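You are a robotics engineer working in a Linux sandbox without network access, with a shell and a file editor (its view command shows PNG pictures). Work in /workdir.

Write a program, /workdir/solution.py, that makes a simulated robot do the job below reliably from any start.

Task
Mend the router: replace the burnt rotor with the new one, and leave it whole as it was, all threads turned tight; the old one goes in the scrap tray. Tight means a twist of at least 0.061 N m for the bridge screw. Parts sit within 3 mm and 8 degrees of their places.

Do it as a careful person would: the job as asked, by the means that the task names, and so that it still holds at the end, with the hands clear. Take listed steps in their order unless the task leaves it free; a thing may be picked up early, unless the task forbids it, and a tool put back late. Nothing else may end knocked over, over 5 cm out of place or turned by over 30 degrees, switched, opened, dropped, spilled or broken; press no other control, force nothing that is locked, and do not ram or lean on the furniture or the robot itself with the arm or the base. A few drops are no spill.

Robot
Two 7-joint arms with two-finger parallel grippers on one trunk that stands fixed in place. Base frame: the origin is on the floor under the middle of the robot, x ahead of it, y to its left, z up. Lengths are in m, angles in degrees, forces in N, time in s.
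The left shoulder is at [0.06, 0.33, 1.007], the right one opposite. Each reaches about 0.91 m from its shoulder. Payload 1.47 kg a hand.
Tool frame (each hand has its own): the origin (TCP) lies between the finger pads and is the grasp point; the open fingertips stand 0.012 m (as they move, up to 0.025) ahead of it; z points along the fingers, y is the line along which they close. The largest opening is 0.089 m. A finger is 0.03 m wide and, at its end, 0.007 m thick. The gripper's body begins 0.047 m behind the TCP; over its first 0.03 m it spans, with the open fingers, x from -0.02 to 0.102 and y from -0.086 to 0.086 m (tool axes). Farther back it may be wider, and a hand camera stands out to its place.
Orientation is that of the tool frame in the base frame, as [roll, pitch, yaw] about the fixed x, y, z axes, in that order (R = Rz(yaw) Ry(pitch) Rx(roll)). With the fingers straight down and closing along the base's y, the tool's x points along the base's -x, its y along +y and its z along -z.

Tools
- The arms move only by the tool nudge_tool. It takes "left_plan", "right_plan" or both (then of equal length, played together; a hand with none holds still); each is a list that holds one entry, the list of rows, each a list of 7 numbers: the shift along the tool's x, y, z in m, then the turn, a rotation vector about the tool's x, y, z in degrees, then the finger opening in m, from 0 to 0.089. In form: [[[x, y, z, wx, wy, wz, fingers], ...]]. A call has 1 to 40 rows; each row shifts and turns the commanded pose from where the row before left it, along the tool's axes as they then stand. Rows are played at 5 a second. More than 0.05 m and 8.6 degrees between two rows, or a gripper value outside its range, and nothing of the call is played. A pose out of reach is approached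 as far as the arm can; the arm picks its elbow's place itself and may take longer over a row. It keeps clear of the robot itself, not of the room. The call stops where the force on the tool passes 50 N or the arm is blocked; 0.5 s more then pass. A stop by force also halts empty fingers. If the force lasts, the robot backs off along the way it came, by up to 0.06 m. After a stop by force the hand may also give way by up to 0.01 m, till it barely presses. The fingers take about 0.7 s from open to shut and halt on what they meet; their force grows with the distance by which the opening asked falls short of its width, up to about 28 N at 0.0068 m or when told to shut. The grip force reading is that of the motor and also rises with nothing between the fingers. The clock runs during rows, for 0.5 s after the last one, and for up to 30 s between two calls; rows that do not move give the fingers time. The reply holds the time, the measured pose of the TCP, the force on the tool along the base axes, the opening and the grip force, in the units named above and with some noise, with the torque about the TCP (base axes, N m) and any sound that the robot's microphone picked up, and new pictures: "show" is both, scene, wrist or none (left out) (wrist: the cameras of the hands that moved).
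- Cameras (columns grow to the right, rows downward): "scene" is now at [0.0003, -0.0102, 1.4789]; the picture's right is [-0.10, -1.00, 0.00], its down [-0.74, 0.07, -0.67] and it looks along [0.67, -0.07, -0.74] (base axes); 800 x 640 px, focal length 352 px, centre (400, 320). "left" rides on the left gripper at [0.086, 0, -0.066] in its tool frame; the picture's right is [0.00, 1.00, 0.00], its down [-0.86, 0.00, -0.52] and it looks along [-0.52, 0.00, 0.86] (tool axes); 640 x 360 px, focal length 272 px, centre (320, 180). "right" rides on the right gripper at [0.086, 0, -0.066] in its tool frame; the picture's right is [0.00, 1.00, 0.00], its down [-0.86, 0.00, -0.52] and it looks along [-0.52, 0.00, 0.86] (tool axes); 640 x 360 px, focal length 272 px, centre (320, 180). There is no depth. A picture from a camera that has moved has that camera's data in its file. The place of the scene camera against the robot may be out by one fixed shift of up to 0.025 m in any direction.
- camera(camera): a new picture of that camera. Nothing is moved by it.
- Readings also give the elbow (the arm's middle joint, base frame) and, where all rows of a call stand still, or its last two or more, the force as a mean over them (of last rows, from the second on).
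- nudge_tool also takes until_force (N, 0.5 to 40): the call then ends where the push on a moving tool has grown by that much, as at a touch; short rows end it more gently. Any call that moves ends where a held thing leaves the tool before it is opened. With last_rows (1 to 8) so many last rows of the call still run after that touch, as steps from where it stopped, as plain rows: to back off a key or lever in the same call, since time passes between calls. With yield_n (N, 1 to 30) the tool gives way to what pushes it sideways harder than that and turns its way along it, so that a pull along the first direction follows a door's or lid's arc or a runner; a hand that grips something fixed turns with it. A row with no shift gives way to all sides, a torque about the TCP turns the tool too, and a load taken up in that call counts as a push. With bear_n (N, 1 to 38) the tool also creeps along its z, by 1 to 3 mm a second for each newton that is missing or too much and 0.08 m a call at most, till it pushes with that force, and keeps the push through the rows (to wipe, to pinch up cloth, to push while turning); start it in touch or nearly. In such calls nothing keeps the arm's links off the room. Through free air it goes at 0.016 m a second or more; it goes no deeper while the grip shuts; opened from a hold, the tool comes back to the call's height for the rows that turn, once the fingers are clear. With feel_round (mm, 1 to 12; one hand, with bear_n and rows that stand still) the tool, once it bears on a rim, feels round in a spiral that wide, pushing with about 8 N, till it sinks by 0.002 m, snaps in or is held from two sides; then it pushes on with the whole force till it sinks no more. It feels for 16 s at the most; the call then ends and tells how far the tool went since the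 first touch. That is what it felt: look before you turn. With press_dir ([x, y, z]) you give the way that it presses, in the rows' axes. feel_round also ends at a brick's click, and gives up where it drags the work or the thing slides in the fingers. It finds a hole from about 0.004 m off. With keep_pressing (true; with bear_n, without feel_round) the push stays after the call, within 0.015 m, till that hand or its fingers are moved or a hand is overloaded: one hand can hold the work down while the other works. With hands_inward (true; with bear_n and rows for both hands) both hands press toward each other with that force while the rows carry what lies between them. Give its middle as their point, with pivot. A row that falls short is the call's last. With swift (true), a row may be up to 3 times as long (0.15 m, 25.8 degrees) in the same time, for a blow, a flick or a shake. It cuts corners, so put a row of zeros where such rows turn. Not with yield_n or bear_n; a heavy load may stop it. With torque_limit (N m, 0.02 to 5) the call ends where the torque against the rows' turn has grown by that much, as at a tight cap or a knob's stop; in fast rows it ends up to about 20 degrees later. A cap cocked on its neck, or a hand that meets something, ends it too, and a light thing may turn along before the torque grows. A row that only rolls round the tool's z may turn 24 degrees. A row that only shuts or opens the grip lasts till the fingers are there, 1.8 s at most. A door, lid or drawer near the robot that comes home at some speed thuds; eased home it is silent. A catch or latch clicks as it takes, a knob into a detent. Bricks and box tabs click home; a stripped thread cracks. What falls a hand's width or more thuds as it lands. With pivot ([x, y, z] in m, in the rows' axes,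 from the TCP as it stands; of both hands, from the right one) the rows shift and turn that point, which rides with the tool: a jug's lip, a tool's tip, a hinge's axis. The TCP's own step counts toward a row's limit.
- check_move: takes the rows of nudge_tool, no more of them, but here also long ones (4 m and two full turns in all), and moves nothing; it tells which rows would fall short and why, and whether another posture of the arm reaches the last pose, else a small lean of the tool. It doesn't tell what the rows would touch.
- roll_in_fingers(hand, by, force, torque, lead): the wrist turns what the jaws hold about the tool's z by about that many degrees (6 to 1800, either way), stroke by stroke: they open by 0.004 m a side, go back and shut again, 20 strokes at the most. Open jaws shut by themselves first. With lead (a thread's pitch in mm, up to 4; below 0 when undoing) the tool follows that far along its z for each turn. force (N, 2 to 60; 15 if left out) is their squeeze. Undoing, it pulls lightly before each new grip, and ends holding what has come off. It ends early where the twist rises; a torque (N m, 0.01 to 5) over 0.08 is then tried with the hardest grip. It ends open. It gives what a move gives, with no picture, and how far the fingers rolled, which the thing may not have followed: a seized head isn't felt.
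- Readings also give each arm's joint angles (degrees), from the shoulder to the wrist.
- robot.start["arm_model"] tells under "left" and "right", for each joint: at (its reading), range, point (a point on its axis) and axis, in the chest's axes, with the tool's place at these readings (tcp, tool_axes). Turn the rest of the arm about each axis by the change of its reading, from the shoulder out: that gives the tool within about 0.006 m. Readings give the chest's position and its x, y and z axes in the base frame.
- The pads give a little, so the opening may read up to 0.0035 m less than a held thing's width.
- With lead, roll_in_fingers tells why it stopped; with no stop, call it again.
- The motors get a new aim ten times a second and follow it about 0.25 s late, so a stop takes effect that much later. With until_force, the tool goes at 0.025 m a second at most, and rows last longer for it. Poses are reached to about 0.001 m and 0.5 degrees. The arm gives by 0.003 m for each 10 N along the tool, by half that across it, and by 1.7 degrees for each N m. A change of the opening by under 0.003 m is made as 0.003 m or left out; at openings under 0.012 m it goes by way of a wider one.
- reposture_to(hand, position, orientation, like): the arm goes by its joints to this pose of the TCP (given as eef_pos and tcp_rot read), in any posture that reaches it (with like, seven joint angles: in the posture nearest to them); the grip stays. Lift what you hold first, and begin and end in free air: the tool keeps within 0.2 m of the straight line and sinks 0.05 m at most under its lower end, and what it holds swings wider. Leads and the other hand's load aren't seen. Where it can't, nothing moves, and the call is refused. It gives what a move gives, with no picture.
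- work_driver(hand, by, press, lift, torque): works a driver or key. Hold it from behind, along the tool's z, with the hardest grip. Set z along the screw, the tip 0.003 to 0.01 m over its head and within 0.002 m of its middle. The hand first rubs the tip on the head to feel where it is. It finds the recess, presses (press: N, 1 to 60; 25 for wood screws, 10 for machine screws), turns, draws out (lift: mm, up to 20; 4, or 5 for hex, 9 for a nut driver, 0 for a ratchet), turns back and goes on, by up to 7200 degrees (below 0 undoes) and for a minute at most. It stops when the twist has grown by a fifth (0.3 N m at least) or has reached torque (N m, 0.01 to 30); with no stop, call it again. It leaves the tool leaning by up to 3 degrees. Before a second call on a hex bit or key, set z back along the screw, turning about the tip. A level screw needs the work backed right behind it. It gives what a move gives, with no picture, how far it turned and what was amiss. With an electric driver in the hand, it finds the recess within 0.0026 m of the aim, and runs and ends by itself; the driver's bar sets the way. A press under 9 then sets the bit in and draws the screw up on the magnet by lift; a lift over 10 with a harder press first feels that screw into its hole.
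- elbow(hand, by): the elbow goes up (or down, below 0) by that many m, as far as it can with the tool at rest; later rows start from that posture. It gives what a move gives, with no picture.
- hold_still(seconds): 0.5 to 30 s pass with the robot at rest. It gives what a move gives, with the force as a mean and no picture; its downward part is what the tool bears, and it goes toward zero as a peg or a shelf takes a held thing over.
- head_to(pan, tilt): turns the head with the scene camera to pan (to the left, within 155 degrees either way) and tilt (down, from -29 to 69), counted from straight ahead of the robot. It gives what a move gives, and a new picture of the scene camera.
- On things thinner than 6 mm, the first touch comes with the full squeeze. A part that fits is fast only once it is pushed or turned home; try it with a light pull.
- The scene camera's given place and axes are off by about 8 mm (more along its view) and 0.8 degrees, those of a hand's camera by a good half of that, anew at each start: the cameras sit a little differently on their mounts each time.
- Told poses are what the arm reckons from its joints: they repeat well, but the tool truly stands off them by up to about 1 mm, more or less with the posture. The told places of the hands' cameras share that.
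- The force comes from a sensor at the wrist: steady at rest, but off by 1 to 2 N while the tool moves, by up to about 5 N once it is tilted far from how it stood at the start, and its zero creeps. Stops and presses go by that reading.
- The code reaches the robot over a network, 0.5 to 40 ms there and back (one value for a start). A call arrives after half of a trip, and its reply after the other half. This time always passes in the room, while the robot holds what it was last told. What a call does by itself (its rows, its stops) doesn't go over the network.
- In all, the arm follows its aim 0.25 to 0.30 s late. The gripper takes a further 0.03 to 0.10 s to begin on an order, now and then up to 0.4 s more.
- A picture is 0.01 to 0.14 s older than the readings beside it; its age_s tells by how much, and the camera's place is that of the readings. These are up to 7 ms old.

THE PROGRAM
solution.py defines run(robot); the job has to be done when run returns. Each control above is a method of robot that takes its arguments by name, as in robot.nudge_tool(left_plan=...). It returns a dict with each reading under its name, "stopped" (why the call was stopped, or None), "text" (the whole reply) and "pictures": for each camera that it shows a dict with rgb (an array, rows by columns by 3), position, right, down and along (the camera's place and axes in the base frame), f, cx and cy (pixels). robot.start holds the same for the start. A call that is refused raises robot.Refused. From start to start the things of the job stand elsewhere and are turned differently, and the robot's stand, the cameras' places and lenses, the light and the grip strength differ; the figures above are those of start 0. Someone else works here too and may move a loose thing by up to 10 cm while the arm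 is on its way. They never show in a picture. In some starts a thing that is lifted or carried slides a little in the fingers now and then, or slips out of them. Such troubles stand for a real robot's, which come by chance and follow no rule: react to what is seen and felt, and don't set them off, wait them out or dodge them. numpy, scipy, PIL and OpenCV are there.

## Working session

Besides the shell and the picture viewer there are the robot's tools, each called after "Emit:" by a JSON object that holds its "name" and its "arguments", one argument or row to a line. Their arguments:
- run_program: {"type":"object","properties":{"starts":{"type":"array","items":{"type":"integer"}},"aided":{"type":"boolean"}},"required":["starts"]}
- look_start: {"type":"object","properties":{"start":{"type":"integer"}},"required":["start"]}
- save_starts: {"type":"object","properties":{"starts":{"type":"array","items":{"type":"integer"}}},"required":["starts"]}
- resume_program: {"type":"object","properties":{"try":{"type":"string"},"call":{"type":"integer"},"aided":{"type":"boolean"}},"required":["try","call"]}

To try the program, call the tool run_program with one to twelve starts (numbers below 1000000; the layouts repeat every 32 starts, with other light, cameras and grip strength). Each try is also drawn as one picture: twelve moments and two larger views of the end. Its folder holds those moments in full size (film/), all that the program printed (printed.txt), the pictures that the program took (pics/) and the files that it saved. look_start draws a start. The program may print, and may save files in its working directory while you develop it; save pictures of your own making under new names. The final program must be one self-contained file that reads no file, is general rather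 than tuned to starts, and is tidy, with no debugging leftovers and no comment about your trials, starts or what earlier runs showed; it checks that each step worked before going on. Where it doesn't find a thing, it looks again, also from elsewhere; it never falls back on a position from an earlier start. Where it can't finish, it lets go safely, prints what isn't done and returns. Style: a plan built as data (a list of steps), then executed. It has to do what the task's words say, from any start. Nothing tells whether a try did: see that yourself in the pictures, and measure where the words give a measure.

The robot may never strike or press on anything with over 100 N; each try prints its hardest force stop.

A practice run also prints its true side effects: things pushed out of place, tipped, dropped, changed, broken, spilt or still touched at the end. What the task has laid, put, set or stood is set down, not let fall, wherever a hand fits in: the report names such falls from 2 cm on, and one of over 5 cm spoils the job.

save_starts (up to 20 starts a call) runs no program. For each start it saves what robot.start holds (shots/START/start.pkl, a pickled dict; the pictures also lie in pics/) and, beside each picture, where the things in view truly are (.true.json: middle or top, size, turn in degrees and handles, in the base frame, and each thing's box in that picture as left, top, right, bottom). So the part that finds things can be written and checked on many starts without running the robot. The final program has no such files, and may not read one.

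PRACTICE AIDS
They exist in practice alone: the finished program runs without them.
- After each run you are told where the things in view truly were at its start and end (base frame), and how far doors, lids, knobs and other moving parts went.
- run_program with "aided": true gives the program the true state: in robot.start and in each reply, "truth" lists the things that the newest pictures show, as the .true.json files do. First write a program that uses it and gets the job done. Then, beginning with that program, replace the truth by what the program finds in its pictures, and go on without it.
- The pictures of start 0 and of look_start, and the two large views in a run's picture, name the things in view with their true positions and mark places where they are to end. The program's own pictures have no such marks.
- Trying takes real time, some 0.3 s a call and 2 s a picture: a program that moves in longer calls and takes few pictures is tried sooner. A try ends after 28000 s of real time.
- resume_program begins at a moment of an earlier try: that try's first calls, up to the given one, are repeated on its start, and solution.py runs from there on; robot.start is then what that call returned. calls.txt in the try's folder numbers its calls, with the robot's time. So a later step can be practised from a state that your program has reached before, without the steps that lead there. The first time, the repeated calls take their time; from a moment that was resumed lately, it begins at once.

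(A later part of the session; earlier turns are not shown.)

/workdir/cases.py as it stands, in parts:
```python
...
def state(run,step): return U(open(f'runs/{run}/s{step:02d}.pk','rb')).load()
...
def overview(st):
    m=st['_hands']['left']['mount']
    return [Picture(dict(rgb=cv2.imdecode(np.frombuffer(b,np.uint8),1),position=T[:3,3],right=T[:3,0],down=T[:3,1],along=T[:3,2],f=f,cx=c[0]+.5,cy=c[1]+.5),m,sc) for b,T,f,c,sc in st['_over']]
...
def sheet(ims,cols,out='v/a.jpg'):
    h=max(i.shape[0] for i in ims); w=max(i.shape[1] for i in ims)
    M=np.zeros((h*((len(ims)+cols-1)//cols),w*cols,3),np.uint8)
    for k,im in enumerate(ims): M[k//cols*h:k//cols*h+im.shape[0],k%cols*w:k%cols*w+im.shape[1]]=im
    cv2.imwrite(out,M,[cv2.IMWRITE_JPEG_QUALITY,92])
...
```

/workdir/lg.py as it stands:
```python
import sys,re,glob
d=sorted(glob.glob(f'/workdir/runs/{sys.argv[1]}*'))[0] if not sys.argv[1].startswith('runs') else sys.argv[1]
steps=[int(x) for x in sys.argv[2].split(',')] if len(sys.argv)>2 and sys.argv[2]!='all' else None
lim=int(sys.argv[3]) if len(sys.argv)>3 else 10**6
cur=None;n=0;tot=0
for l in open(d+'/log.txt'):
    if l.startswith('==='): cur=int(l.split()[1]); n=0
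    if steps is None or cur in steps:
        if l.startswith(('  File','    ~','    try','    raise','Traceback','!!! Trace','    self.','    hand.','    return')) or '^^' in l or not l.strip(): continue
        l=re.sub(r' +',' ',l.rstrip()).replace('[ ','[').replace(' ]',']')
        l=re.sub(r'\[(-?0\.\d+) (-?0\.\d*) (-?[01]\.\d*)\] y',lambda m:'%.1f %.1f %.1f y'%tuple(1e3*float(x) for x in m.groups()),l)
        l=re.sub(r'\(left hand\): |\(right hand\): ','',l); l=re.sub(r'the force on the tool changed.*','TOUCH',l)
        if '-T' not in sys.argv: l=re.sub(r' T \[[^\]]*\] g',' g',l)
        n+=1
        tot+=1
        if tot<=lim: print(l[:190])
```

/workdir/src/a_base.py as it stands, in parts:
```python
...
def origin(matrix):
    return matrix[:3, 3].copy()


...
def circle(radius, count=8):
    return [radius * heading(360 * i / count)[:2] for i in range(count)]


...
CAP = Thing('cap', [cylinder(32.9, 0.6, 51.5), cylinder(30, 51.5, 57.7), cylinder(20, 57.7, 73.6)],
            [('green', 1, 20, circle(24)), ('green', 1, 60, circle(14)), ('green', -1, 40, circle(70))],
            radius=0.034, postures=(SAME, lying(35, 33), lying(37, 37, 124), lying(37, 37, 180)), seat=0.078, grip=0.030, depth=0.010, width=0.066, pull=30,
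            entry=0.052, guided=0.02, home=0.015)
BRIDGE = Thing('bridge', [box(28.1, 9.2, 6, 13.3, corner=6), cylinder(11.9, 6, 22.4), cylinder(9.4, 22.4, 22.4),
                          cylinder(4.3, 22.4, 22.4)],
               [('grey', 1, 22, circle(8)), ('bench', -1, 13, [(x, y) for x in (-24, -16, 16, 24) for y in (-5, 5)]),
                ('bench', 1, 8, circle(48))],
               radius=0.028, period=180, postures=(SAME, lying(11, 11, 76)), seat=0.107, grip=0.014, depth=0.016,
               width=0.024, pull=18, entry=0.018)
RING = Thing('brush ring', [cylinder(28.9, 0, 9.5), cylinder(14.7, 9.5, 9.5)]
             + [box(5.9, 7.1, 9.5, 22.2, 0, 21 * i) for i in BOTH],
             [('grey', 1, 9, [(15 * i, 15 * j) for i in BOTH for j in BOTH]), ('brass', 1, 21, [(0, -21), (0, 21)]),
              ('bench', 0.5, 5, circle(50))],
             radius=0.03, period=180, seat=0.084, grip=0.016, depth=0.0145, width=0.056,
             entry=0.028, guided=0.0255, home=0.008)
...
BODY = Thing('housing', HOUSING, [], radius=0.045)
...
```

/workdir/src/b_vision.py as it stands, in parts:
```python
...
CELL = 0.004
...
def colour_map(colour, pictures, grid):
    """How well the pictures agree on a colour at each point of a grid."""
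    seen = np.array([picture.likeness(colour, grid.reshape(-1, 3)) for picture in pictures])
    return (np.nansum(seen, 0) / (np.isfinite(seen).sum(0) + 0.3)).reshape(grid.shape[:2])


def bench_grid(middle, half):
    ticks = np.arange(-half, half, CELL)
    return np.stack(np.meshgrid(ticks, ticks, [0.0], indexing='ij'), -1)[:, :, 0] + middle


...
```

Emit:
{"name": "run_program", "arguments": {
  "starts": [28,29,30,31,32,33,34,35],
  "aided": true
}}

```text
start 28: the program ran to its end; ended at 1352 s after 382 calls; force stops 0; side effects: rt ring on the floor; rt burnt was dropped, not set down; picture: runs/048_start28/film.png
truly, at the start (base frame, m): new rotor middle [0.747, 0.081, 0.8], turned -144.0 degrees; router cap middle [0.649, 0.044, 0.856], turned -81.0 degrees; scrap tray inside top [0.588, -0.174, 0.744], turned -93.0 degrees; scrap tray middle [0.588, -0.174, 0.754], turned -93.0 degrees
truly, at the end (base frame, m): new rotor middle [0.747, 0.081, 0.8], turned -144.0 degrees; bearing bridge middle [0.456, 0.164, 0.751], turned -81.0 degrees; router cap middle [0.553, 0.1, 0.778], turned -89.0 degrees; burnt rotor middle [0.509, 0.046, 0.758], turned -96.0 degrees; scrap tray inside top [0.588, -0.174, 0.744], turned -93.0 degrees
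! 1 t54 stopped in row 9 (left hand): the held thing left the tool; the comman
drop burnt rotor 8 k0.0
! 8 t579 the fingers met something on their way round the burnt rotor
! 8 t633 the fingers met something on their way round the burnt rotor
! 8 t701 the fingers met something on their way round the burnt rotor
! 8 t773 the fingers met something on their way round the burnt rotor
! 8 t847 the fingers met something on their way round the burnt rotor
! 8 t909 the fingers met something on their way round the burnt rotor
! 8 t957 the fingers met something on their way round the burnt rotor
! 8 t1011 the fingers met something on their way round the burnt rotor
! 8 t1083 the fingers met something on their way round the burnt rotor
! 8 t1154 the fingers met something on their way round the burnt rotor
! 8 t1213 the fingers met something on their way round the burnt rotor
! 8 t1268 the fingers met something on their way round the burnt rotor
! 8 t1337 the fingers met something on their way round the burnt rotor
Could not lay the burnt rotor in the scrap tray: the fingers met something on their way round the burnt rotor.
Not done: lay the burnt rotor in the scrap tray; put the new rotor in; put the brush ring on; put the bridge on; run the first screw in; run the second screw in; tighten the first screw; tighten the second screw; put the driver back; put the cap on; press the cap home; take the hands away
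NEW ROTOR NOT IN [(0.747, 0.081, 0.8, -144.0, 0)] [(1.311, -0.432, 0.011, 120.0, 180)]
end: t 1352.0 calls 382 pictures 74

start 29: the program ran to its end; ended at 1320 s after 410 calls; force stops 1, the hardest at 50 N; side effects: none; picture: runs/048_start29/film.png
truly, at the start (base frame, m): new rotor middle [0.383, 0.048, 0.8], turned 15.0 degrees; router cap middle [0.549, -0.006, 0.856], turned -81.0 degrees; scrap tray inside top [0.461, -0.244, 0.744], turned -95.0 degrees; hex screwdriver middle [0.632, -0.216, 0.808], turned -81.0 degrees; scrap tray middle [0.461, -0.244, 0.754], turned -95.0 degrees
truly, at the end (base frame, m): new rotor middle [0.549, -0.006, 0.81], turned -164.0 degrees; brush ring middle [0.422, -0.09, 0.753], turned 33.0 degrees; bearing bridge middle [0.437, 0.126, 0.751], turned -82.0 degrees; router cap middle [0.546, 0.296, 0.773], turned -18.0 degrees; burnt rotor middle [0.464, -0.238, 0.762], turned -5.0 degrees; scrap tray inside top [0.461, -0.244, 0.744], turned -95.0 degrees
drop cap 1 k0.6
drop brush ring 10 k0.5
drop brush ring 10 k0.9
  LOCATED BADLY d13 tilt 0 (0.49, -0.058, 0.751, 6.0, 180)
! 10 t755 the fingers did not get the brush ring
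  LOCATED BADLY d13 tilt 0 (0.494, -0.066, 0.751, 6.0, 180)
! 10 t808 the fingers did not get the brush ring
  LOCATED BADLY d13 tilt 0 (0.494, -0.067, 0.751, 7.0, 180)
! 10 t857 the fingers did not get the brush ring
  LOCATED BADLY d13 tilt 1 (0.409, -0.038, 0.751, 10.0, 180)
! 10 t908 the fingers did not get the brush ring
  LOCATED BADLY d13 tilt 0 (0.409, -0.048, 0.751, 10.0, 180)
! 10 t953 stopped in row 1 (left hand): the force on the tool passed its limit a
  LOCATED BADLY d13 tilt 0 (0.41, -0.049, 0.751, 9.0, 180)
! 10 t1006 the fingers did not get the brush ring
  LOCATED BADLY d13 tilt 0 (0.421, -0.053, 0.751, 12.0, 180)
! 10 t1054 the fingers did not get the brush ring
  LOCATED BADLY d13 tilt 0 (0.432, -0.061, 0.751, 11.0, 180)
! 10 t1104 the fingers did not get the brush ring
  LOCATED BADLY d13 tilt 0 (0.433, -0.07, 0.751, 11.0, 180)
! 10 t1152 the fingers did not get the brush ring
  LOCATED BADLY d13 tilt 0 (0.434, -0.079, 0.751, 4.0, 180)
! 10 t1209 the fingers did not get the brush ring
  LOCATED BADLY d13 tilt 0 (0.455, -0.089, 0.751, 19.0, 180)
! 10 t1258 the fingers did not get the brush ring
  LOCATED BADLY d13 tilt 1 (0.432, -0.084, 0.751, 32.0, 180)
! 10 t1305 the fingers did not get the brush ring
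Could not put the brush ring on: the fingers did not get the brush ring.
Not done: put the brush ring on; put the bridge on; run the first screw in; run the second screw in; tighten the first screw; tighten the second screw; put the driver back; put the cap on; press the cap home; take the hands away
NEW ROTOR NOT IN [(0.549, -0.006, 0.81, -164.0, 1)] [(0.422, -0.09, 0.753, 33.0, 148)]
end: t 1319.9 calls 410 pictures 89

start 30: the program ran to its end; ended at 2936 s after 642 calls; force stops 0; side effects: rt dome on the floor; picture: runs/048_start30/film.png
truly, at the start (base frame, m): new rotor middle [0.726, 0.05, 0.8], turned -106.0 degrees; router cap middle [0.649, 0.044, 0.856], turned -81.0 degrees; scrap tray inside top [0.542, -0.228, 0.744], turned -63.0 degrees; scrap tray middle [0.542, -0.228, 0.754], turned -63.0 degrees
truly, at the end (base frame, m): new rotor middle [0.726, 0.05, 0.8], turned -106.0 degrees; brush ring middle [0.649, 0.044, 0.835], turned -81.0 degrees; bearing bridge middle [0.649, 0.044, 0.858], turned -81.0 degrees; bridge screw middle [0.645, 0.067, 0.854], turned -81.0 degrees; bridge screw middle [0.652, 0.021, 0.854], turned -81.0 degrees; burnt rotor middle [0.649, 0.044, 0.81], turned -81.0 degrees; scrap tray inside top [0.542, -0.228, 0.744], turned -63.0 degrees
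drop cap 1 k0.8
! 1 t254 the cap is not to be seen
! 1 t474 the cap is not to be seen
! 1 t695 the cap is not to be seen
! 1 t923 the cap is not to be seen
! 1 t1153 the cap is not to be seen
! 1 t1379 the cap is not to be seen
! 1 t1598 the cap is not to be seen
! 1 t1817 the cap is not to be seen
! 1 t2041 the cap is not to be seen
! 1 t2260 the cap is not to be seen
! 1 t2477 the cap is not to be seen
! 1 t2686 the cap is not to be seen
! 1 t2899 the cap is not to be seen
Could not set the cap aside: the cap is not to be seen.
Not done: set the cap aside; find the first screw; undo the first screw; find the second screw; undo the second screw; set the bridge aside; set the brush ring aside; lay the burnt rotor in the scrap tray; put the new rotor in; put the brush ring on; put the bridge on; run the first screw in; run the second screw in; tighten the first screw; tighten the second screw; put the driver back; put the cap on; press the cap home; take the hands away
NEW ROTOR NOT IN [(0.726, 0.05, 0.8, -106.0, 0)] [(0.649, 0.044, 0.835, -81.0, 0)]
end: t 2936.4 calls 642 pictures 267

start 31: the program ran to its end; ended at 906 s after 236 calls; force stops 0; side effects: none; picture: runs/048_start31/film.png
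truly, at the start (base frame, m): new rotor middle [0.507, 0.116, 0.8], turned -9.0 degrees; router cap middle [0.649, 0.094, 0.856], turned -81.0 degrees; scrap tray inside top [0.52, -0.081, 0.744], turned -70.0 degrees; scrap tray middle [0.52, -0.081, 0.754], turned -70.0 degrees; hex screwdriver middle [0.732, -0.116, 0.808], turned -81.0 degrees
truly, at the end (base frame, m): new rotor middle [0.507, 0.116, 0.8], turned -9.0 degrees; router cap middle [0.649, 0.094, 0.857], turned -86.0 degrees; scrap tray inside top [0.52, -0.081, 0.744], turned -70.0 degrees
drop cap 1 k0.1
! 1 t378 the cap is not to be seen
  LOCATED BADLY d360 tilt 90 (0.658, 0.096, 0.87, -77.0, 16)
! 2 t669 the left hand fell short of its goal
! 2 t687 the fingertips did not meet the bridge beside its screw
! 2 t705 the fingertips did not meet the bridge beside its screw
! 2 t722 the fingertips did not meet the bridge beside its screw
! 2 t739 the fingertips did not meet the bridge beside its screw
! 2 t756 the fingertips did not meet the bridge beside its screw
! 2 t773 the fingertips did not meet the bridge beside its screw
! 2 t791 the fingertips did not meet the bridge beside its screw
! 2 t808 the fingertips did not meet the bridge beside its screw
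! 2 t825 the fingertips did not meet the bridge beside its screw
! 2 t842 the fingertips did not meet the bridge beside its screw
! 2 t859 the fingertips did not meet the bridge beside its screw
! 2 t877 the fingertips did not meet the bridge beside its screw
! 2 t894 the fingertips did not meet the bridge beside its screw
Could not find the first screw: the fingertips did not meet the bridge beside its screw.
Not done: find the first screw; undo the first screw; find the second screw; undo the second screw; set the bridge aside; set the brush ring aside; lay the burnt rotor in the scrap tray; put the new rotor in; put the brush ring on; put the bridge on; run the first screw in; run the second screw in; tighten the first screw; tighten the second screw; put the driver back; put the cap on; press the cap home; take the hands away
NEW ROTOR NOT IN [(0.507, 0.116, 0.8, -9.0, 0)] [(0.648, 0.094, 0.835, -81.0, 0)]
end: t 906.3 calls 236 pictures 55

start 32: the program ran to its end; ended at 2822 s after 699 calls; force stops 0; side effects: rt burnt on the floor; rt burnt was dropped, not set down; picture: runs/048_start32/film.png
truly, at the start (base frame, m): new rotor middle [0.631, 0.18, 0.8], turned 177.0 degrees; router cap middle [0.649, -0.006, 0.856], turned -81.0 degrees; scrap tray inside top [0.553, -0.302, 0.744], turned -63.0 degrees
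truly, at the end (base frame, m): new rotor middle [0.631, 0.18, 0.8], turned 177.0 degrees; brush ring middle [0.425, 0.178, 0.751], turned -81.0 degrees; bearing bridge middle [0.468, -0.026, 0.751], turned -80.0 degrees; router cap middle [0.505, 0.074, 0.778], turned -81.0 degrees; scrap tray inside top [0.553, -0.306, 0.744], turned -62.0 degrees
drop burnt rotor 8 k0.5
drop burnt rotor 8 k0.0
! 8 t680 the burnt rotor is not to be seen
! 8 t874 the burnt rotor is not to be seen
! 8 t1073 the burnt rotor is not to be seen
! 8 t1274 the burnt rotor is not to be seen
! 8 t1467 the burnt rotor is not to be seen
! 8 t1659 the burnt rotor is not to be seen
! 8 t1850 the burnt rotor is not to be seen
! 8 t2043 the burnt rotor is not to be seen
! 8 t2232 the burnt rotor is not to be seen
! 8 t2419 the burnt rotor is not to be seen
! 8 t2609 the burnt rotor is not to be seen
! 8 t2793 the burnt rotor is not to be seen
Could not lay the burnt rotor in the scrap tray: the burnt rotor is not to be seen.
Not done: lay the burnt rotor in the scrap tray; put the new rotor in; put the brush ring on; put the bridge on; run the first screw in; run the second screw in; tighten the first screw; tighten the second screw; put the driver back; put the cap on; press the cap home; take the hands away
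NEW ROTOR NOT IN [(0.631, 0.18, 0.8, 177.0, 0)] [(0.425, 0.178, 0.751, -81.0, 0)]
end: t 2822.5 calls 699 pictures 263

start 33: the program ran to its end; ended at 1456 s after 428 calls; force stops 0; side effects: none; picture: runs/048_start33/film.png
truly, at the start (base frame, m): new rotor middle [0.499, 0.035, 0.8], turned 152.0 degrees; router cap middle [0.599, 0.044, 0.856], turned -81.0 degrees; scrap tray inside top [0.529, -0.123, 0.744], turned -73.0 degrees
truly, at the end (base frame, m): new rotor middle [0.521, -0.021, 0.757], turned 78.0 degrees; brush ring middle [0.468, 0.205, 0.751], turned -81.0 degrees; bearing bridge middle [0.505, 0.107, 0.752], turned -111.0 degrees; router cap middle [0.419, 0.088, 0.778], turned -81.0 degrees; burnt rotor middle [0.528, -0.117, 0.762], turned 17.0 degrees; scrap tray inside top [0.525, -0.129, 0.744], turned -71.0 degrees
drop bridge 6 k0.0
drop bridge 6 k0.8
  LOCATED BADLY d3 tilt 81 (0.505, 0.107, 0.752, -111.0, 89)
drop new rotor 9 k0.4
! 9 t652 the fingers met something on their way round the new rotor
! 9 t706 the fingers met something on their way round the new rotor
! 9 t778 the fingers met something on their way round the new rotor
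! 9 t851 the fingers met something on their way round the new rotor
! 9 t926 the fingers met something on their way round the new rotor
! 9 t984 the fingers met something on their way round the new rotor
! 9 t1052 the fingers met something on their way round the new rotor
! 9 t1114 the fingers met something on their way round the new rotor
! 9 t1165 the fingers met something on their way round the new rotor
! 9 t1235 the fingers met something on their way round the new rotor
! 9 t1314 the fingers met something on their way round the new rotor
! 9 t1376 the fingers met something on their way round the new rotor
! 9 t1445 the fingers met something on their way round the new rotor
Could not put the new rotor in: the fingers met something on their way round the new rotor.
Not done: put the new rotor in; put the brush ring on; put the bridge on; run the first screw in; run the second screw in; tighten the first screw; tighten the second screw; put the driver back; put the cap on; press the cap home; take the hands away
NEW ROTOR NOT IN [(0.521, -0.021, 0.757, 78.0, 90)] [(0.468, 0.205, 0.751, -81.0, 0)]
end: t 1455.8 calls 428 pictures 82

start 34: the program ran to its end; ended at 2984 s after 642 calls; force stops 0; side effects: rt dome on the floor; picture: runs/048_start34/film.png
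truly, at the start (base frame, m): new rotor middle [0.758, 0.013, 0.8], turned -115.0 degrees; router cap middle [0.649, 0.044, 0.856], turned -81.0 degrees; scrap tray inside top [0.586, -0.231, 0.744], turned -47.0 degrees
truly, at the end (base frame, m): new rotor middle [0.758, 0.013, 0.8], turned -115.0 degrees; brush ring middle [0.648, 0.044, 0.835], turned -81.0 degrees; bearing bridge middle [0.649, 0.044, 0.858], turned -81.0 degrees; bridge screw middle [0.645, 0.067, 0.854], turned -81.0 degrees; bridge screw middle [0.652, 0.021, 0.854], turned -81.0 degrees; burnt rotor middle [0.649, 0.044, 0.81], turned -81.0 degrees; scrap tray inside top [0.586, -0.231, 0.744], turned -47.0 degrees
drop cap 1 k0.7
! 1 t255 the cap is not to be seen
! 1 t478 the cap is not to be seen
! 1 t713 the cap is not to be seen
! 1 t946 the cap is not to be seen
! 1 t1179 the cap is not to be seen
! 1 t1402 the cap is not to be seen
! 1 t1625 the cap is not to be seen
! 1 t1852 the cap is not to be seen
! 1 t2073 the cap is not to be seen
! 1 t2293 the cap is not to be seen
! 1 t2508 the cap is not to be seen
! 1 t2726 the cap is not to be seen
! 1 t2946 the cap is not to be seen
Could not set the cap aside: the cap is not to be seen.
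Not done: set the cap aside; find the first screw; undo the first screw; find the second screw; undo the second screw; set the bridge aside; set the brush ring aside; lay the burnt rotor in the scrap tray; put the new rotor in; put the brush ring on; put the bridge on; run the first screw in; run the second screw in; tighten the first screw; tighten the second screw; put the driver back; put the cap on; press the cap home; take the hands away
NEW ROTOR NOT IN [(0.758, 0.013, 0.8, -115.0, 0)] [(0.648, 0.044, 0.835, -81.0, 0)]
end: t 2983.9 calls 642 pictures 267

start 35: the program ran to its end; ended at 3265 s after 836 calls; force stops 0; side effects: rt burnt on the floor; rt burnt was dropped, not set down; picture: runs/048_start35/film.png
truly, at the start (base frame, m): new rotor middle [0.762, 0.309, 0.8], turned -71.0 degrees; router cap middle [0.699, 0.144, 0.856], turned -81.0 degrees; scrap tray inside top [0.576, -0.153, 0.744], turned -77.0 degrees; scrap tray middle [0.576, -0.153, 0.754], turned -77.0 degrees; hex screwdriver middle [0.782, -0.065, 0.808], turned -81.0 degrees
truly, at the end (base frame, m): new rotor middle [0.762, 0.309, 0.8], turned -71.0 degrees; brush ring middle [0.556, 0.092, 0.751], turned -81.0 degrees; bearing bridge middle [0.566, 0.276, 0.751], turned -81.0 degrees; router cap middle [0.485, 0.193, 0.777], turned -107.0 degrees; burnt rotor middle [0.495, -0.253, 0.018], turned -16.0 degrees; scrap tray inside top [0.578, -0.156, 0.744], turned -76.0 degrees; large carton middle [0.161, -0.714, 0.768], turned -81.0 degrees
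drop cap 1 k0.6
drop brush ring 7 k0.0
drop brush ring 7 k0.1
drop burnt rotor 8 k0.8
drop burnt rotor 8 k0.0
! 8 t978 the burnt rotor is not to be seen
! 8 t1175 the burnt rotor is not to be seen
! 8 t1371 the burnt rotor is not to be seen
! 8 t1594 the burnt rotor is not to be seen
! 8 t1784 the burnt rotor is not to be seen
! 8 t1975 the burnt rotor is not to be seen
! 8 t2204 the burnt rotor is not to be seen
! 8 t2428 the burnt rotor is not to be seen
! 8 t2613 the burnt rotor is not to be seen
! 8 t2832 the burnt rotor is not to be seen
! 8 t3050 the burnt rotor is not to be seen
! 8 t3235 the burnt rotor is not to be seen
Could not lay the burnt rotor in the scrap tray: the burnt rotor is not to be seen.
Not done: lay the burnt rotor in the scrap tray; put the new rotor in; put the brush ring on; put the bridge on; run the first screw in; run the second screw in; tighten the first screw; tighten the second screw; put the driver back; put the cap on; press the cap home; take the hands away
NEW ROTOR NOT IN [(0.762, 0.309, 0.8, -71.0, 0)] [(0.556, 0.092, 0.751, -81.0, 0)]
end: t 3264.7 calls 836 pictures 303
```

```bash
cd /workdir && cat v/reg.txt; cat slips.py; python slips.py 30 | cut -c1-200 | tail -60
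```

```text
038_start45 [('router', np.float64(2.8)), ('scr', np.float64(2.6)), ('hex', np.float64(2.5))]
041_start15 [('router', np.float64(2.6))]
041_start18 [('router', np.float64(3.2)), ('scr', np.float64(3.1))]
041_start19 [('router', np.float64(2.7))]
046_start18 [('router', np.float64(3.3)), ('scr', np.float64(2.8))]
046_start22 [('router', np.float64(3.5))]
047_start20 [('router', np.float64(2.6))]
047_start25 [('router', np.float64(3.5))]
30 144 8.542341979344686
import glob,re,sys
first=int(sys.argv[1]) if len(sys.argv)>1 else 0
n=0
for lg in sorted(glob.glob('runs/0*/log.txt')):
    run=lg.split('/')[1]
    if int(run[:3])<first: continue
    L=open(lg).read().split('\n'); step=0; g=None; n+=1
    for i,l in enumerate(L):
        if l.startswith('==='): step=int(l.split()[1])
        m=re.match(r'\s*(\d+)\s+([\d.]+) (\S+)\s+(\w) n(\d+)\s+\[([^\]]*)\]',l)
        if m and m[3].endswith('grasp.fingers'): g=(float(m[2]),[float(x) for x in m[6].split()])
        if m and 'left the tool' in l:
            p=[float(x) for x in m[6].split()]
            T=[x.strip() for x in L[i+1:i+14] if x.strip().startswith('T ')]
            nm=T[0].split('[')[0] if T else ''
            T=[t for t in T if t.startswith(nm)]
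            print(run,step,m[3][-14:],'dt %.0f'%(float(m[2])-g[0]) if g else '', 'd',[round(1e3*(a-b)) for a,b in zip(p,g[1])] if g else '',T[-1][2:70] if T else '')
print(n)
036_start37 20 screw_in.twirl dt 262 d [93, -189, 120] bridge screw [(0.545, 0.017, 0.854, 102.0, 0), (0.552, -0.029, 0.854
036_start45 11 take_out.move dt 4 d [1, 0, 55] 
036_start54 9 take_out.move dt 3 d [0, 0, 37] 
038_start36 2 eel_screw.move dt 28 d [-2, 32, 27] 
038_start36 2 eel_screw.move dt 41 d [-3, 32, 27] 
038_start45 4 eel_screw.move dt 170 d [3, -31, 27] 
038_start45 6 travel.move dt 22 d [-46, -1, 76] brush ring [(0.648, -0.006, 0.835, -81.0, 0)]
038_start45 13 rew_in.fingers dt 175 d [153, -28, 116] bridge screw [(0.645, 0.017, 0.854, 135.0, 0), (0.652, -0.029, 0.859
038_start48 13 rew_in.fingers dt 170 d [176, -6, 115] bridge screw [(0.645, 0.067, 0.854, 142.0, 0), (0.652, 0.021, 0.859,
038_start48 14 travel.move dt 5 d [-9, 24, 157] hex screwdriver [(0.818, 0.06, 0.752, -136.0, 91)]
039_start21 7 lift.feel dt 2 d [0, 0, 25] brush ring [(0.368, 0.004, 0.891, -90.0, 0)]
039_start36 9 lift.feel dt 2 d [-1, 0, 18] new rotor [(0.698, 0.368, 0.952, -120.0, 0)]
039_start48 10 lift.feel dt 3 d [1, 0, 40] brush ring [(0.57, 0.211, 0.751, -83.0, 0)]
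039_start48 16 insert.move dt 96 d [0, 0, 48] hex screwdriver [(0.732, -0.166, 0.808, -58.0, 0)]
041_start21 7 lift.feel dt 2 d [0, 0, 26] brush ring [(0.548, 0.044, 0.835, -81.0, 0)]
041_start21 7 travel.move dt 7 d [-180, -40, 95] brush ring [(0.354, -0.002, 0.751, -82.0, 0)]
043_start13 15 travel.move dt 225 d [-298, 90, 229] 
046_start10 8 travel.move dt 8 d [0, -1, 171] new rotor [(0.404, 0.347, 0.758, -140.0, 90)]
046_start16 1 travel.move dt 7 d [-145, 80, 92] router cap [(0.679, 0.146, 0.777, -55.0, 124)]
046_start22 9 travel.move dt 7 d [0, -1, 158] new rotor [(0.642, -0.047, 0.8, 45.0, 0)]
047_start16 7 lift.feel dt 3 d [0, 0, 38] brush ring [(0.648, 0.044, 0.835, -80.0, 0)]
047_start16 7 ck_off.fingers dt 5 d [1, 0, 40] burnt rotor [(0.648, 0.043, 0.81, -81.0, 1)]
047_start23 6 lift.feel dt 3 d [1, 0, 32] brush ring [(0.648, 0.044, 0.835, -81.0, 0)]
047_start23 8 ook_round.move dt 544 d [-37, -353, 242] burnt rotor [(0.188, 0.078, 0.063, 40.0, 90)]
047_start26 9 lift.feel dt 2 d [0, 0, 25] new rotor [(0.63, 0.364, 0.8, 88.0, 0)]
048_start28 1 travel.move dt 8 d [-140, 74, 91] router cap [(0.548, 0.093, 0.778, -90.0, 0)]
69
```

View /workdir/runs/048_start30/film.png

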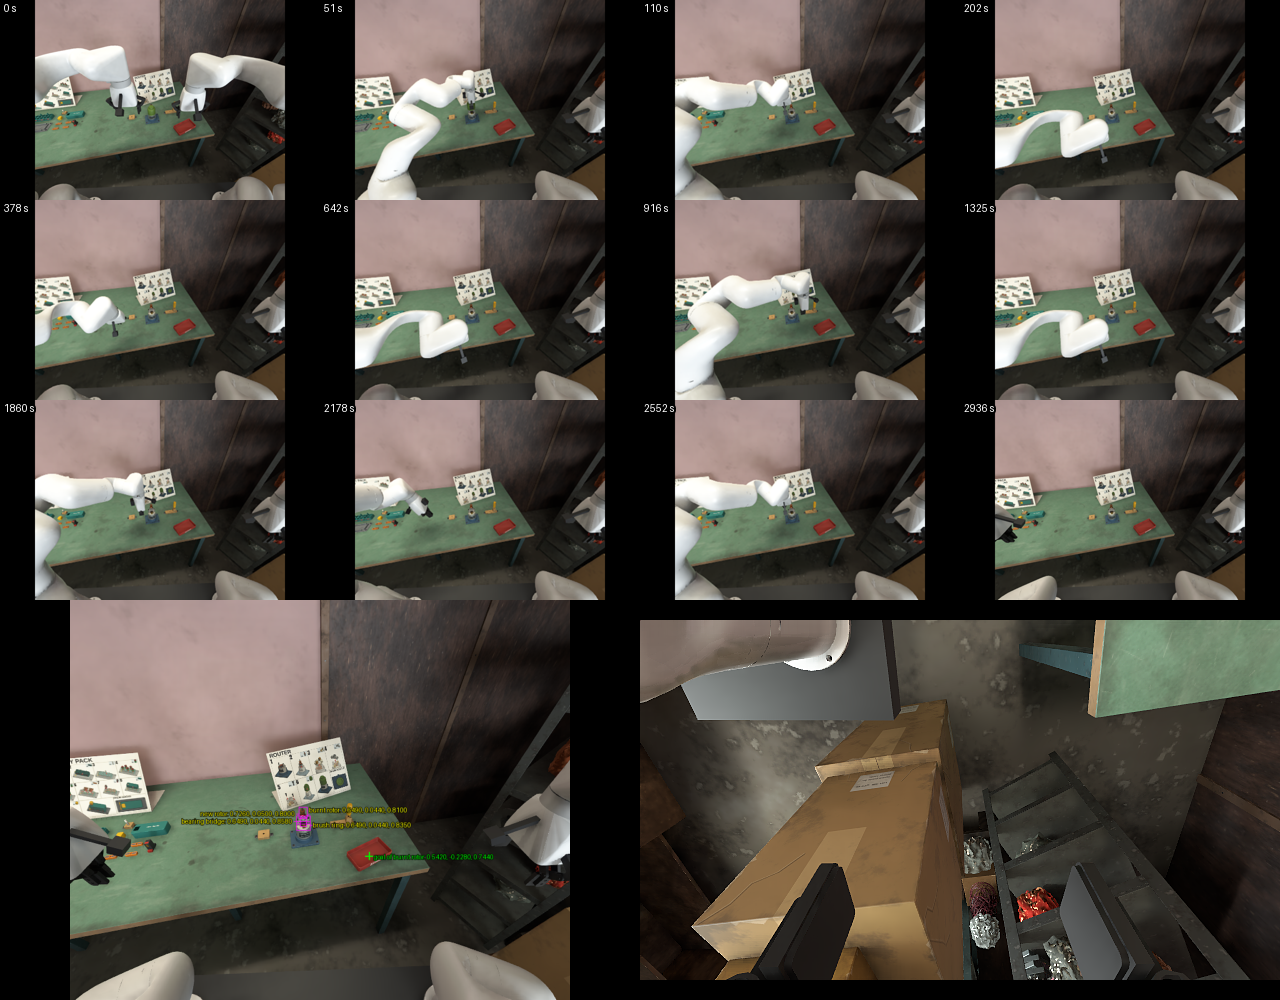

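```bash
cd /workdir && python lg.py 048_start28 8 400 | grep -A3 -E "LOCATED|grasp.feel|pick_up.move" | grep -E "LOCATED|grasp.feel|pick_up" | cut -c1-150 | head -24; echo; python lg.py 048_start33 9 400 | grep -E "LOCATED|grasp.feel|pick_up" | cut -c1-150 | head -24; cat x7.py; ls runs/048_start28/p08* | head -20 | tr '\n' ' '; ls runs/048_start33/p09* | head -12 | tr '\n' ' '
```

```text
 128 459.2 pick_up.move l n3 649.0 44.5 916.1 y99 l0 e [0.1 0. -0.3] F [0.4 0.4 1.1] g 0.0428
 129 463.8 grasp.feel l n20 649.1 44.4 858.2 y99 l0 e [0.2 -0.1 -0.2] F [0.4 0.9 1.2] g 0.0428
 LOCATED burnt rotor d 2 tilt 90 true (0.51, 0.056, 0.758, 84.0, 90)
 157 576.2 pick_up.move l n5 529.3 54.4 855.3 y175 l-60 e [-0.1 -0.5 -0.6] F [0. 0.7 0.9] g 0.0328
 158 579.0 grasp.feel l n30 529.6 54.1 829.3 y175 l-60 e [0.2 -0.8 61.4] F [0. 0.4 1.1] g 0.0328 11 TOUCH
 LOCATED burnt rotor d 2 tilt 90 true (0.51, 0.056, 0.758, 84.0, 90)
 171 630.3 pick_up.move l n5 543.7 53.6 854.8 y175 l0 e [-0.2 -0.1 0.4] F [0.4 0.2 1.1] g 0.0328
 172 632.8 grasp.feel l n26 544.1 52.9 833.4 y175 l0 e [0.2 -0.8 57.] F [0.5 -0.2 1.5] g 0.0328 9 TOUCH
 LOCATED burnt rotor d 2 tilt 90 true (0.51, 0.056, 0.758, 84.0, 90)
 190 698.4 pick_up.move r n5 543.8 53.2 853.3 y-185 l0 e [-0.3 -0.3 -1.1] F [0. 0.2 0.] g 0.0328
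 191 700.7 grasp.feel r n26 544.1 53.1 833.1 y-185 l0 e [0. -0.4 56.7] F [0.5 -0.1 1.] g 0.0328 9 TOUCH
 LOCATED burnt rotor d 2 tilt 90 true (0.51, 0.056, 0.758, 84.0, 90)
 213 771.0 pick_up.move r n5 544.6 52.7 854.6 y-5 l0 e [0.5 -0.9 0.2] F [0. 0.1 0.1] g 0.0328
 214 773.4 grasp.feel r n26 545.0 53.6 833.1 y-5 l0 e [0.9 -0. 56.7] F [0.1 -0.1 1.1] g 0.0328 10 TOUCH
 LOCATED burnt rotor d 2 tilt 90 true (0.51, 0.056, 0.758, 84.0, 90)
 236 844.3 pick_up.move r n5 529.6 53.6 855.1 y-185 l-60 e [0.2 -1.4 -0.8] F [-0.4 -0.1 -0.2] g 0.0328
 237 847.0 grasp.feel r n30 529.4 54.2 829.7 y-185 l-60 e [-0. -0.8 61.8] F [-0.3 0.1 0.2] g 0.0328 11 TOUCH
 LOCATED burnt rotor d 2 tilt 90 true (0.51, 0.056, 0.758, 84.0, 90)
 254 906.6 pick_up.move l n5 544.6 54.5 855.0 y-5 l0 e [0.5 0.9 0.6] F [1.4 0.1 0.5] g 0.0328
 255 908.9 grasp.feel l n26 544.4 54.3 833.1 y-5 l0 e [0.3 0.7 56.7] F [1.3 0.2 0.8] g 0.0328 9 TOUCH
 LOCATED burnt rotor d 2 tilt 90 true (0.51, 0.056, 0.758, 84.0, 90)
 268 954.7 pick_up.move l n5 539.0 54.0 853.6 y175 l-15 e [-0.8 -0.1 -0.2] F [1.1 -0.4 -0.1] g 0.0328
 269 957.0 grasp.feel l n26 539.8 53.8 833.0 y175 l-15 e [0. -0.3 57.2] F [1.2 0. 0.8] g 0.0328 9 TOUCH
 LOCATED burnt rotor d 2 tilt 90 true (0.51, 0.056, 0.758, 84.0, 90)

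 168 565.7 pick_up.move l n4 500.1 32.5 909.0 y99 l0 e [0.2 -0.6 0.6] F [0.7 0.4 -0.3] g 0.0423
 170 567.0 pick_up.move l n3 501.1 32.2 906.3 y99 l0 e [0.7 -0.8 0.9] F [0.5 0.2 0.] g 0.0423
 171 571.5 grasp.feel l n20 500.3 32.7 847.5 y99 l0 e [-0.1 -0.3 0.1] F [0.7 0.4 -0.4] g 0.0423
 LOCATED new rotor d 1 tilt 90 true (0.521, -0.021, 0.757, 79.0, 90)
 194 648.8 pick_up.move l n5 552.2 -26.4 830.1 y169 l-15 e [0.7 0.7 -0.7] F [-0.1 0.3 -0.2] g 0.0327
 195 652.2 grasp.feel l n20 552.6 -27.0 795.5 y169 l-15 e [1.1 0.1 22.7] F [0.4 0.6 0.1] g 0.0327 14 TOUCH
 LOCATED new rotor d 1 tilt 90 true (0.521, -0.021, 0.757, 79.0, 90)
 208 702.2 pick_up.move l n6 540.5 -24.3 824.3 y169 l-60 e [-0.8 1.1 -0.5] F [0.1 0.4 -0.8] g 0.0327
 209 705.6 grasp.feel l n20 541.2 -23.7 789.0 y169 l-60 e [-0.1 1.7 22.2] F [1.3 0.8 -0.8] g 0.0327 15 TOUCH
 LOCATED new rotor d 1 tilt 90 true (0.521, -0.021, 0.757, 79.0, 90)
 227 774.5 pick_up.move r n5 551.3 -26.8 830.5 y-191 l-15 e [-0.1 0.6 -0.3] F [0.3 0.6 0.1] g 0.0327
 228 778.0 grasp.feel r n20 551.4 -26.8 795.8 y-191 l-15 e [-0. 0.6 23.] F [0.4 -0.2 0.6] g 0.0327 14 TOUCH
 LOCATED new rotor d 1 tilt 90 true (0.521, -0.021, 0.757, 79.0, 90)
 250 848.1 pick_up.move r n5 551.6 -28.1 830.1 y-11 l15 e [0.2 -0.7 -0.7] F [0.2 0.2 0.] g 0.0327
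 251 851.4 grasp.feel r n20 552.0 -27.6 795.6 y-11 l15 e [0.6 -0.2 22.8] F [0.4 0.2 0.5] g 0.0327 14 TOUCH
 LOCATED new rotor d 1 tilt 90 true (0.521, -0.021, 0.757, 78.0, 90)
 273 922.4 pick_up.move r n6 541.2 -26.5 824.0 y-191 l-60 e [-0.2 -1. -0.8] F [1.8 -1.2 0.8] g 0.0327
 274 925.8 grasp.feel r n20 542.2 -26.1 790.4 y-191 l-60 e [0.8 -0.6 23.6] F [2.8 -0.7 1.5] g 0.0324 14 TOUCH
 LOCATED new rotor d 1 tilt 90 true (0.521, -0.021, 0.757, 78.0, 90)
 291 980.6 pick_up.move l n5 551.6 -26.5 831.5 y169 l-15 e [0.3 0.7 0.7] F [0.2 0.5 -0.1] g 0.0327
 292 984.1 grasp.feel l n20 552.1 -27.4 795.2 y169 l-15 e [0.8 -0.2 22.4] F [0.4 0.7 -0.1] g 0.0327 15 TOUCH
 LOCATED new rotor d 1 tilt 90 true (0.521, -0.021, 0.757, 78.0, 90)
 310 1048.8 pick_up.move r n6 546.3 -25.2 829.0 y-11 l30 e [-0.9 1.2 -0.1] F [0.8 -0.2 0.2] g 0.0327
 311 1052.0 grasp.feel r n20 546.9 -24.7 796.7 y-11 l30 e [-0.3 1.7 25.6] F [0.5 0.1 0.5] g 0.0327 13 TOUCH
from dv2 import *
ims=[]
for f in sys.argv[1:]:
    f=glob.glob('runs/'+f+'*')[0]
    p=load(f); im=p.rgb[...,::-1].copy(); cv2.putText(im,f[5:],(3,12),0,0.5,(0,255,255),1); ims.append(im)
sheet(ims,2 if len(ims)<5 else 3)
runs/048_start28/p08_018.pkl runs/048_start28/p08_019.pkl runs/048_start28/p08_020.pkl runs/048_start28/p08_021.pkl runs/048_start28/p08_022.pkl runs/048_start28/p08_023.pkl runs/048_start28/p08_024.pkl runs/048_start28/p08_025.pkl runs/048_start28/p08_026.pkl runs/048_start28/p08_027.pkl runs/048_start28/p08_028.pkl runs/048_start28/p08_029.pkl runs/048_start28/p08_030.pkl runs/048_start28/p08_031.pkl runs/048_start28/p08_032.pkl runs/048_start28/p08_033.pkl runs/048_start28/p08_034.pkl runs/048_start28/p08_035.pkl runs/048_start28/p08_036.pkl runs/048_start28/p08_037.pkl runs/048_start33/p09_027.pkl runs/048_start33/p09_028.pkl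 runs/048_start33/p09_029.pkl runs/048_start33/p09_030.pkl runs/048_start33/p09_031.pkl runs/048_start33/p09_032.pkl runs/048_start33/p09_033.pkl runs/048_start33/p09_034.pkl runs/048_start33/p09_035.pkl runs/048_start33/p09_036.pkl runs/048_start33/p09_037.pkl runs/048_start33/p09_038.pkl 
```

```bash
cd /workdir && python x7.py 048_start28/p08_026 048_start28/p08_027 048_start33/p09_035 048_start33/p09_036; python lg.py 048_start28 8 400 | grep " T " | head -20 | cut -c1-130
```

```text
 T bridge screw [(0.452, 0.188, 0.75, 144.0, 0), (0.46, 0.142, 0.751, 144.0, 1)]
 T burnt rotor [(0.649, 0.044, 0.81, -81.0, 0)]
 T burnt rotor [(0.649, 0.044, 0.892, -81.0, 0)]
 T burnt rotor [(0.649, 0.044, 0.969, -81.0, 0)]
 T brush ring [(1.196, -0.477, 0.03, 5.0, 91)]
 T router cap [(0.549, 0.097, 0.778, -89.0, 0)]
 T burnt rotor [(0.51, 0.056, 0.758, 84.0, 90)]
 T brush ring [(1.309, -0.428, 0.015, 119.0, 150)]
 T brush ring [(1.311, -0.432, 0.011, 120.0, 180)]
 T bridge screw [(0.46, 0.142, 0.751, 144.0, 1)]
 T bridge screw [(0.452, 0.188, 0.75, 144.0, 0), (0.46, 0.142, 0.751, 144.0, 1)]
 T bridge screw [(0.46, 0.142, 0.751, 144.0, 1)]
 T router cap [(0.55, 0.097, 0.778, -89.0, 0)]
 T bridge screw [(0.452, 0.188, 0.75, 144.0, 0), (0.46, 0.142, 0.751, 144.0, 1)]
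 T bridge screw [(0.46, 0.142, 0.751, 144.0, 1)]
 T bridge screw [(0.452, 0.188, 0.75, 144.0, 0), (0.46, 0.142, 0.751, 144.0, 1)]
 T bridge screw [(0.46, 0.142, 0.751, 144.0, 1)]
 T bridge screw [(0.452, 0.188, 0.75, 144.0, 0), (0.46, 0.142, 0.751, 144.0, 1)]
 T bridge screw [(0.46, 0.142, 0.751, 144.0, 1)]
 T bridge screw [(0.452, 0.188, 0.75, 144.0, 0), (0.46, 0.142, 0.751, 144.0, 1)]
```

View /workdir/v/a.jpg

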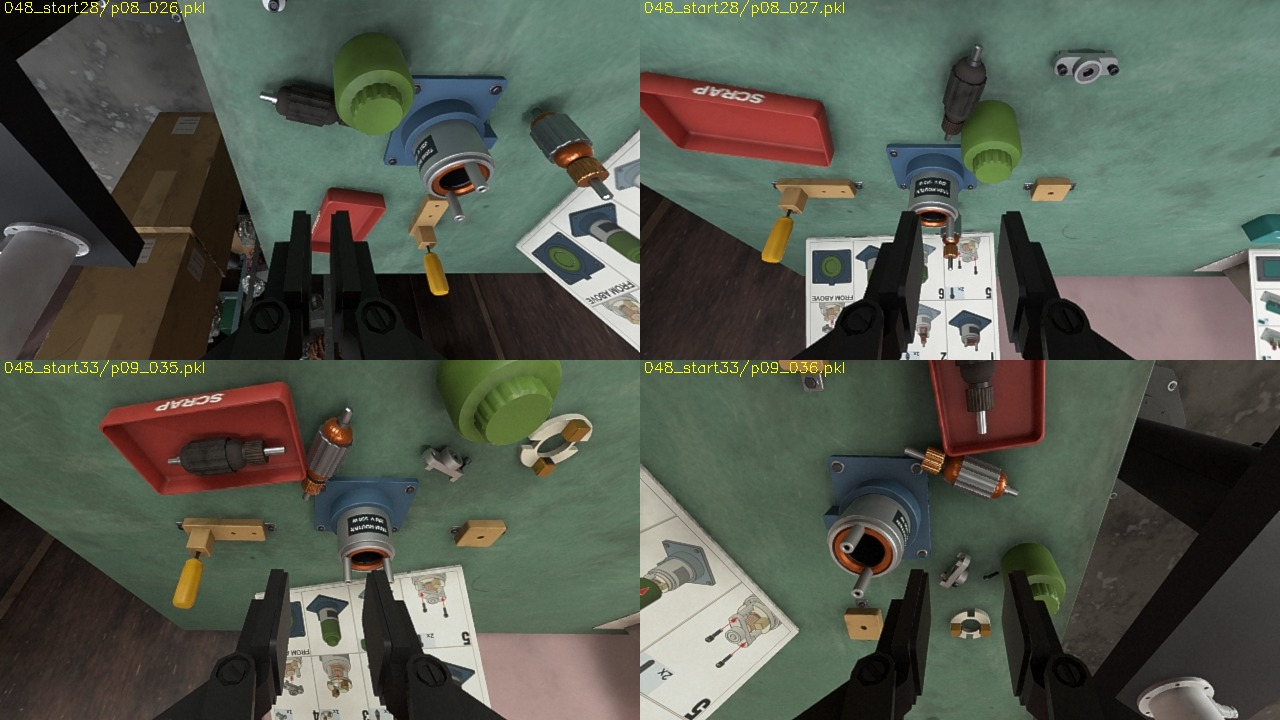

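```bash
cd /workdir && cat > t3.py <<'E'
from cases import *
ims=[]
for run in ['048_start28','048_start29','048_start33','048_start35','047_start10','047_start20','046_start21','047_start25']:
    st=state(run,1); ov=overview(st); R=st['places'][BODY]
    grid=bench_grid(origin(R),0.36); bare=colour_map('bench',ov,grid)>0.35
    im=np.dstack([bare*120]*3).astype(np.uint8)
    s8=state(run,8)
    for th,pl in s8['places'].items():
        ij=np.round((origin(pl)-origin(R)+0.36)[:2]/CELL).astype(int); cv2.circle(im,(int(ij[1]),int(ij[0])),int(th.radius/CELL),(0,255,255) if th in(CAP,RING,BRIDGE) else (255,0,0),1)
    ims.append(cv2.resize(im[::-1,::-1],None,fx=2,fy=2,interpolation=cv2.INTER_NEAREST))
sheet(ims,4)
E
python t3.py
```

```text
(no output)
```

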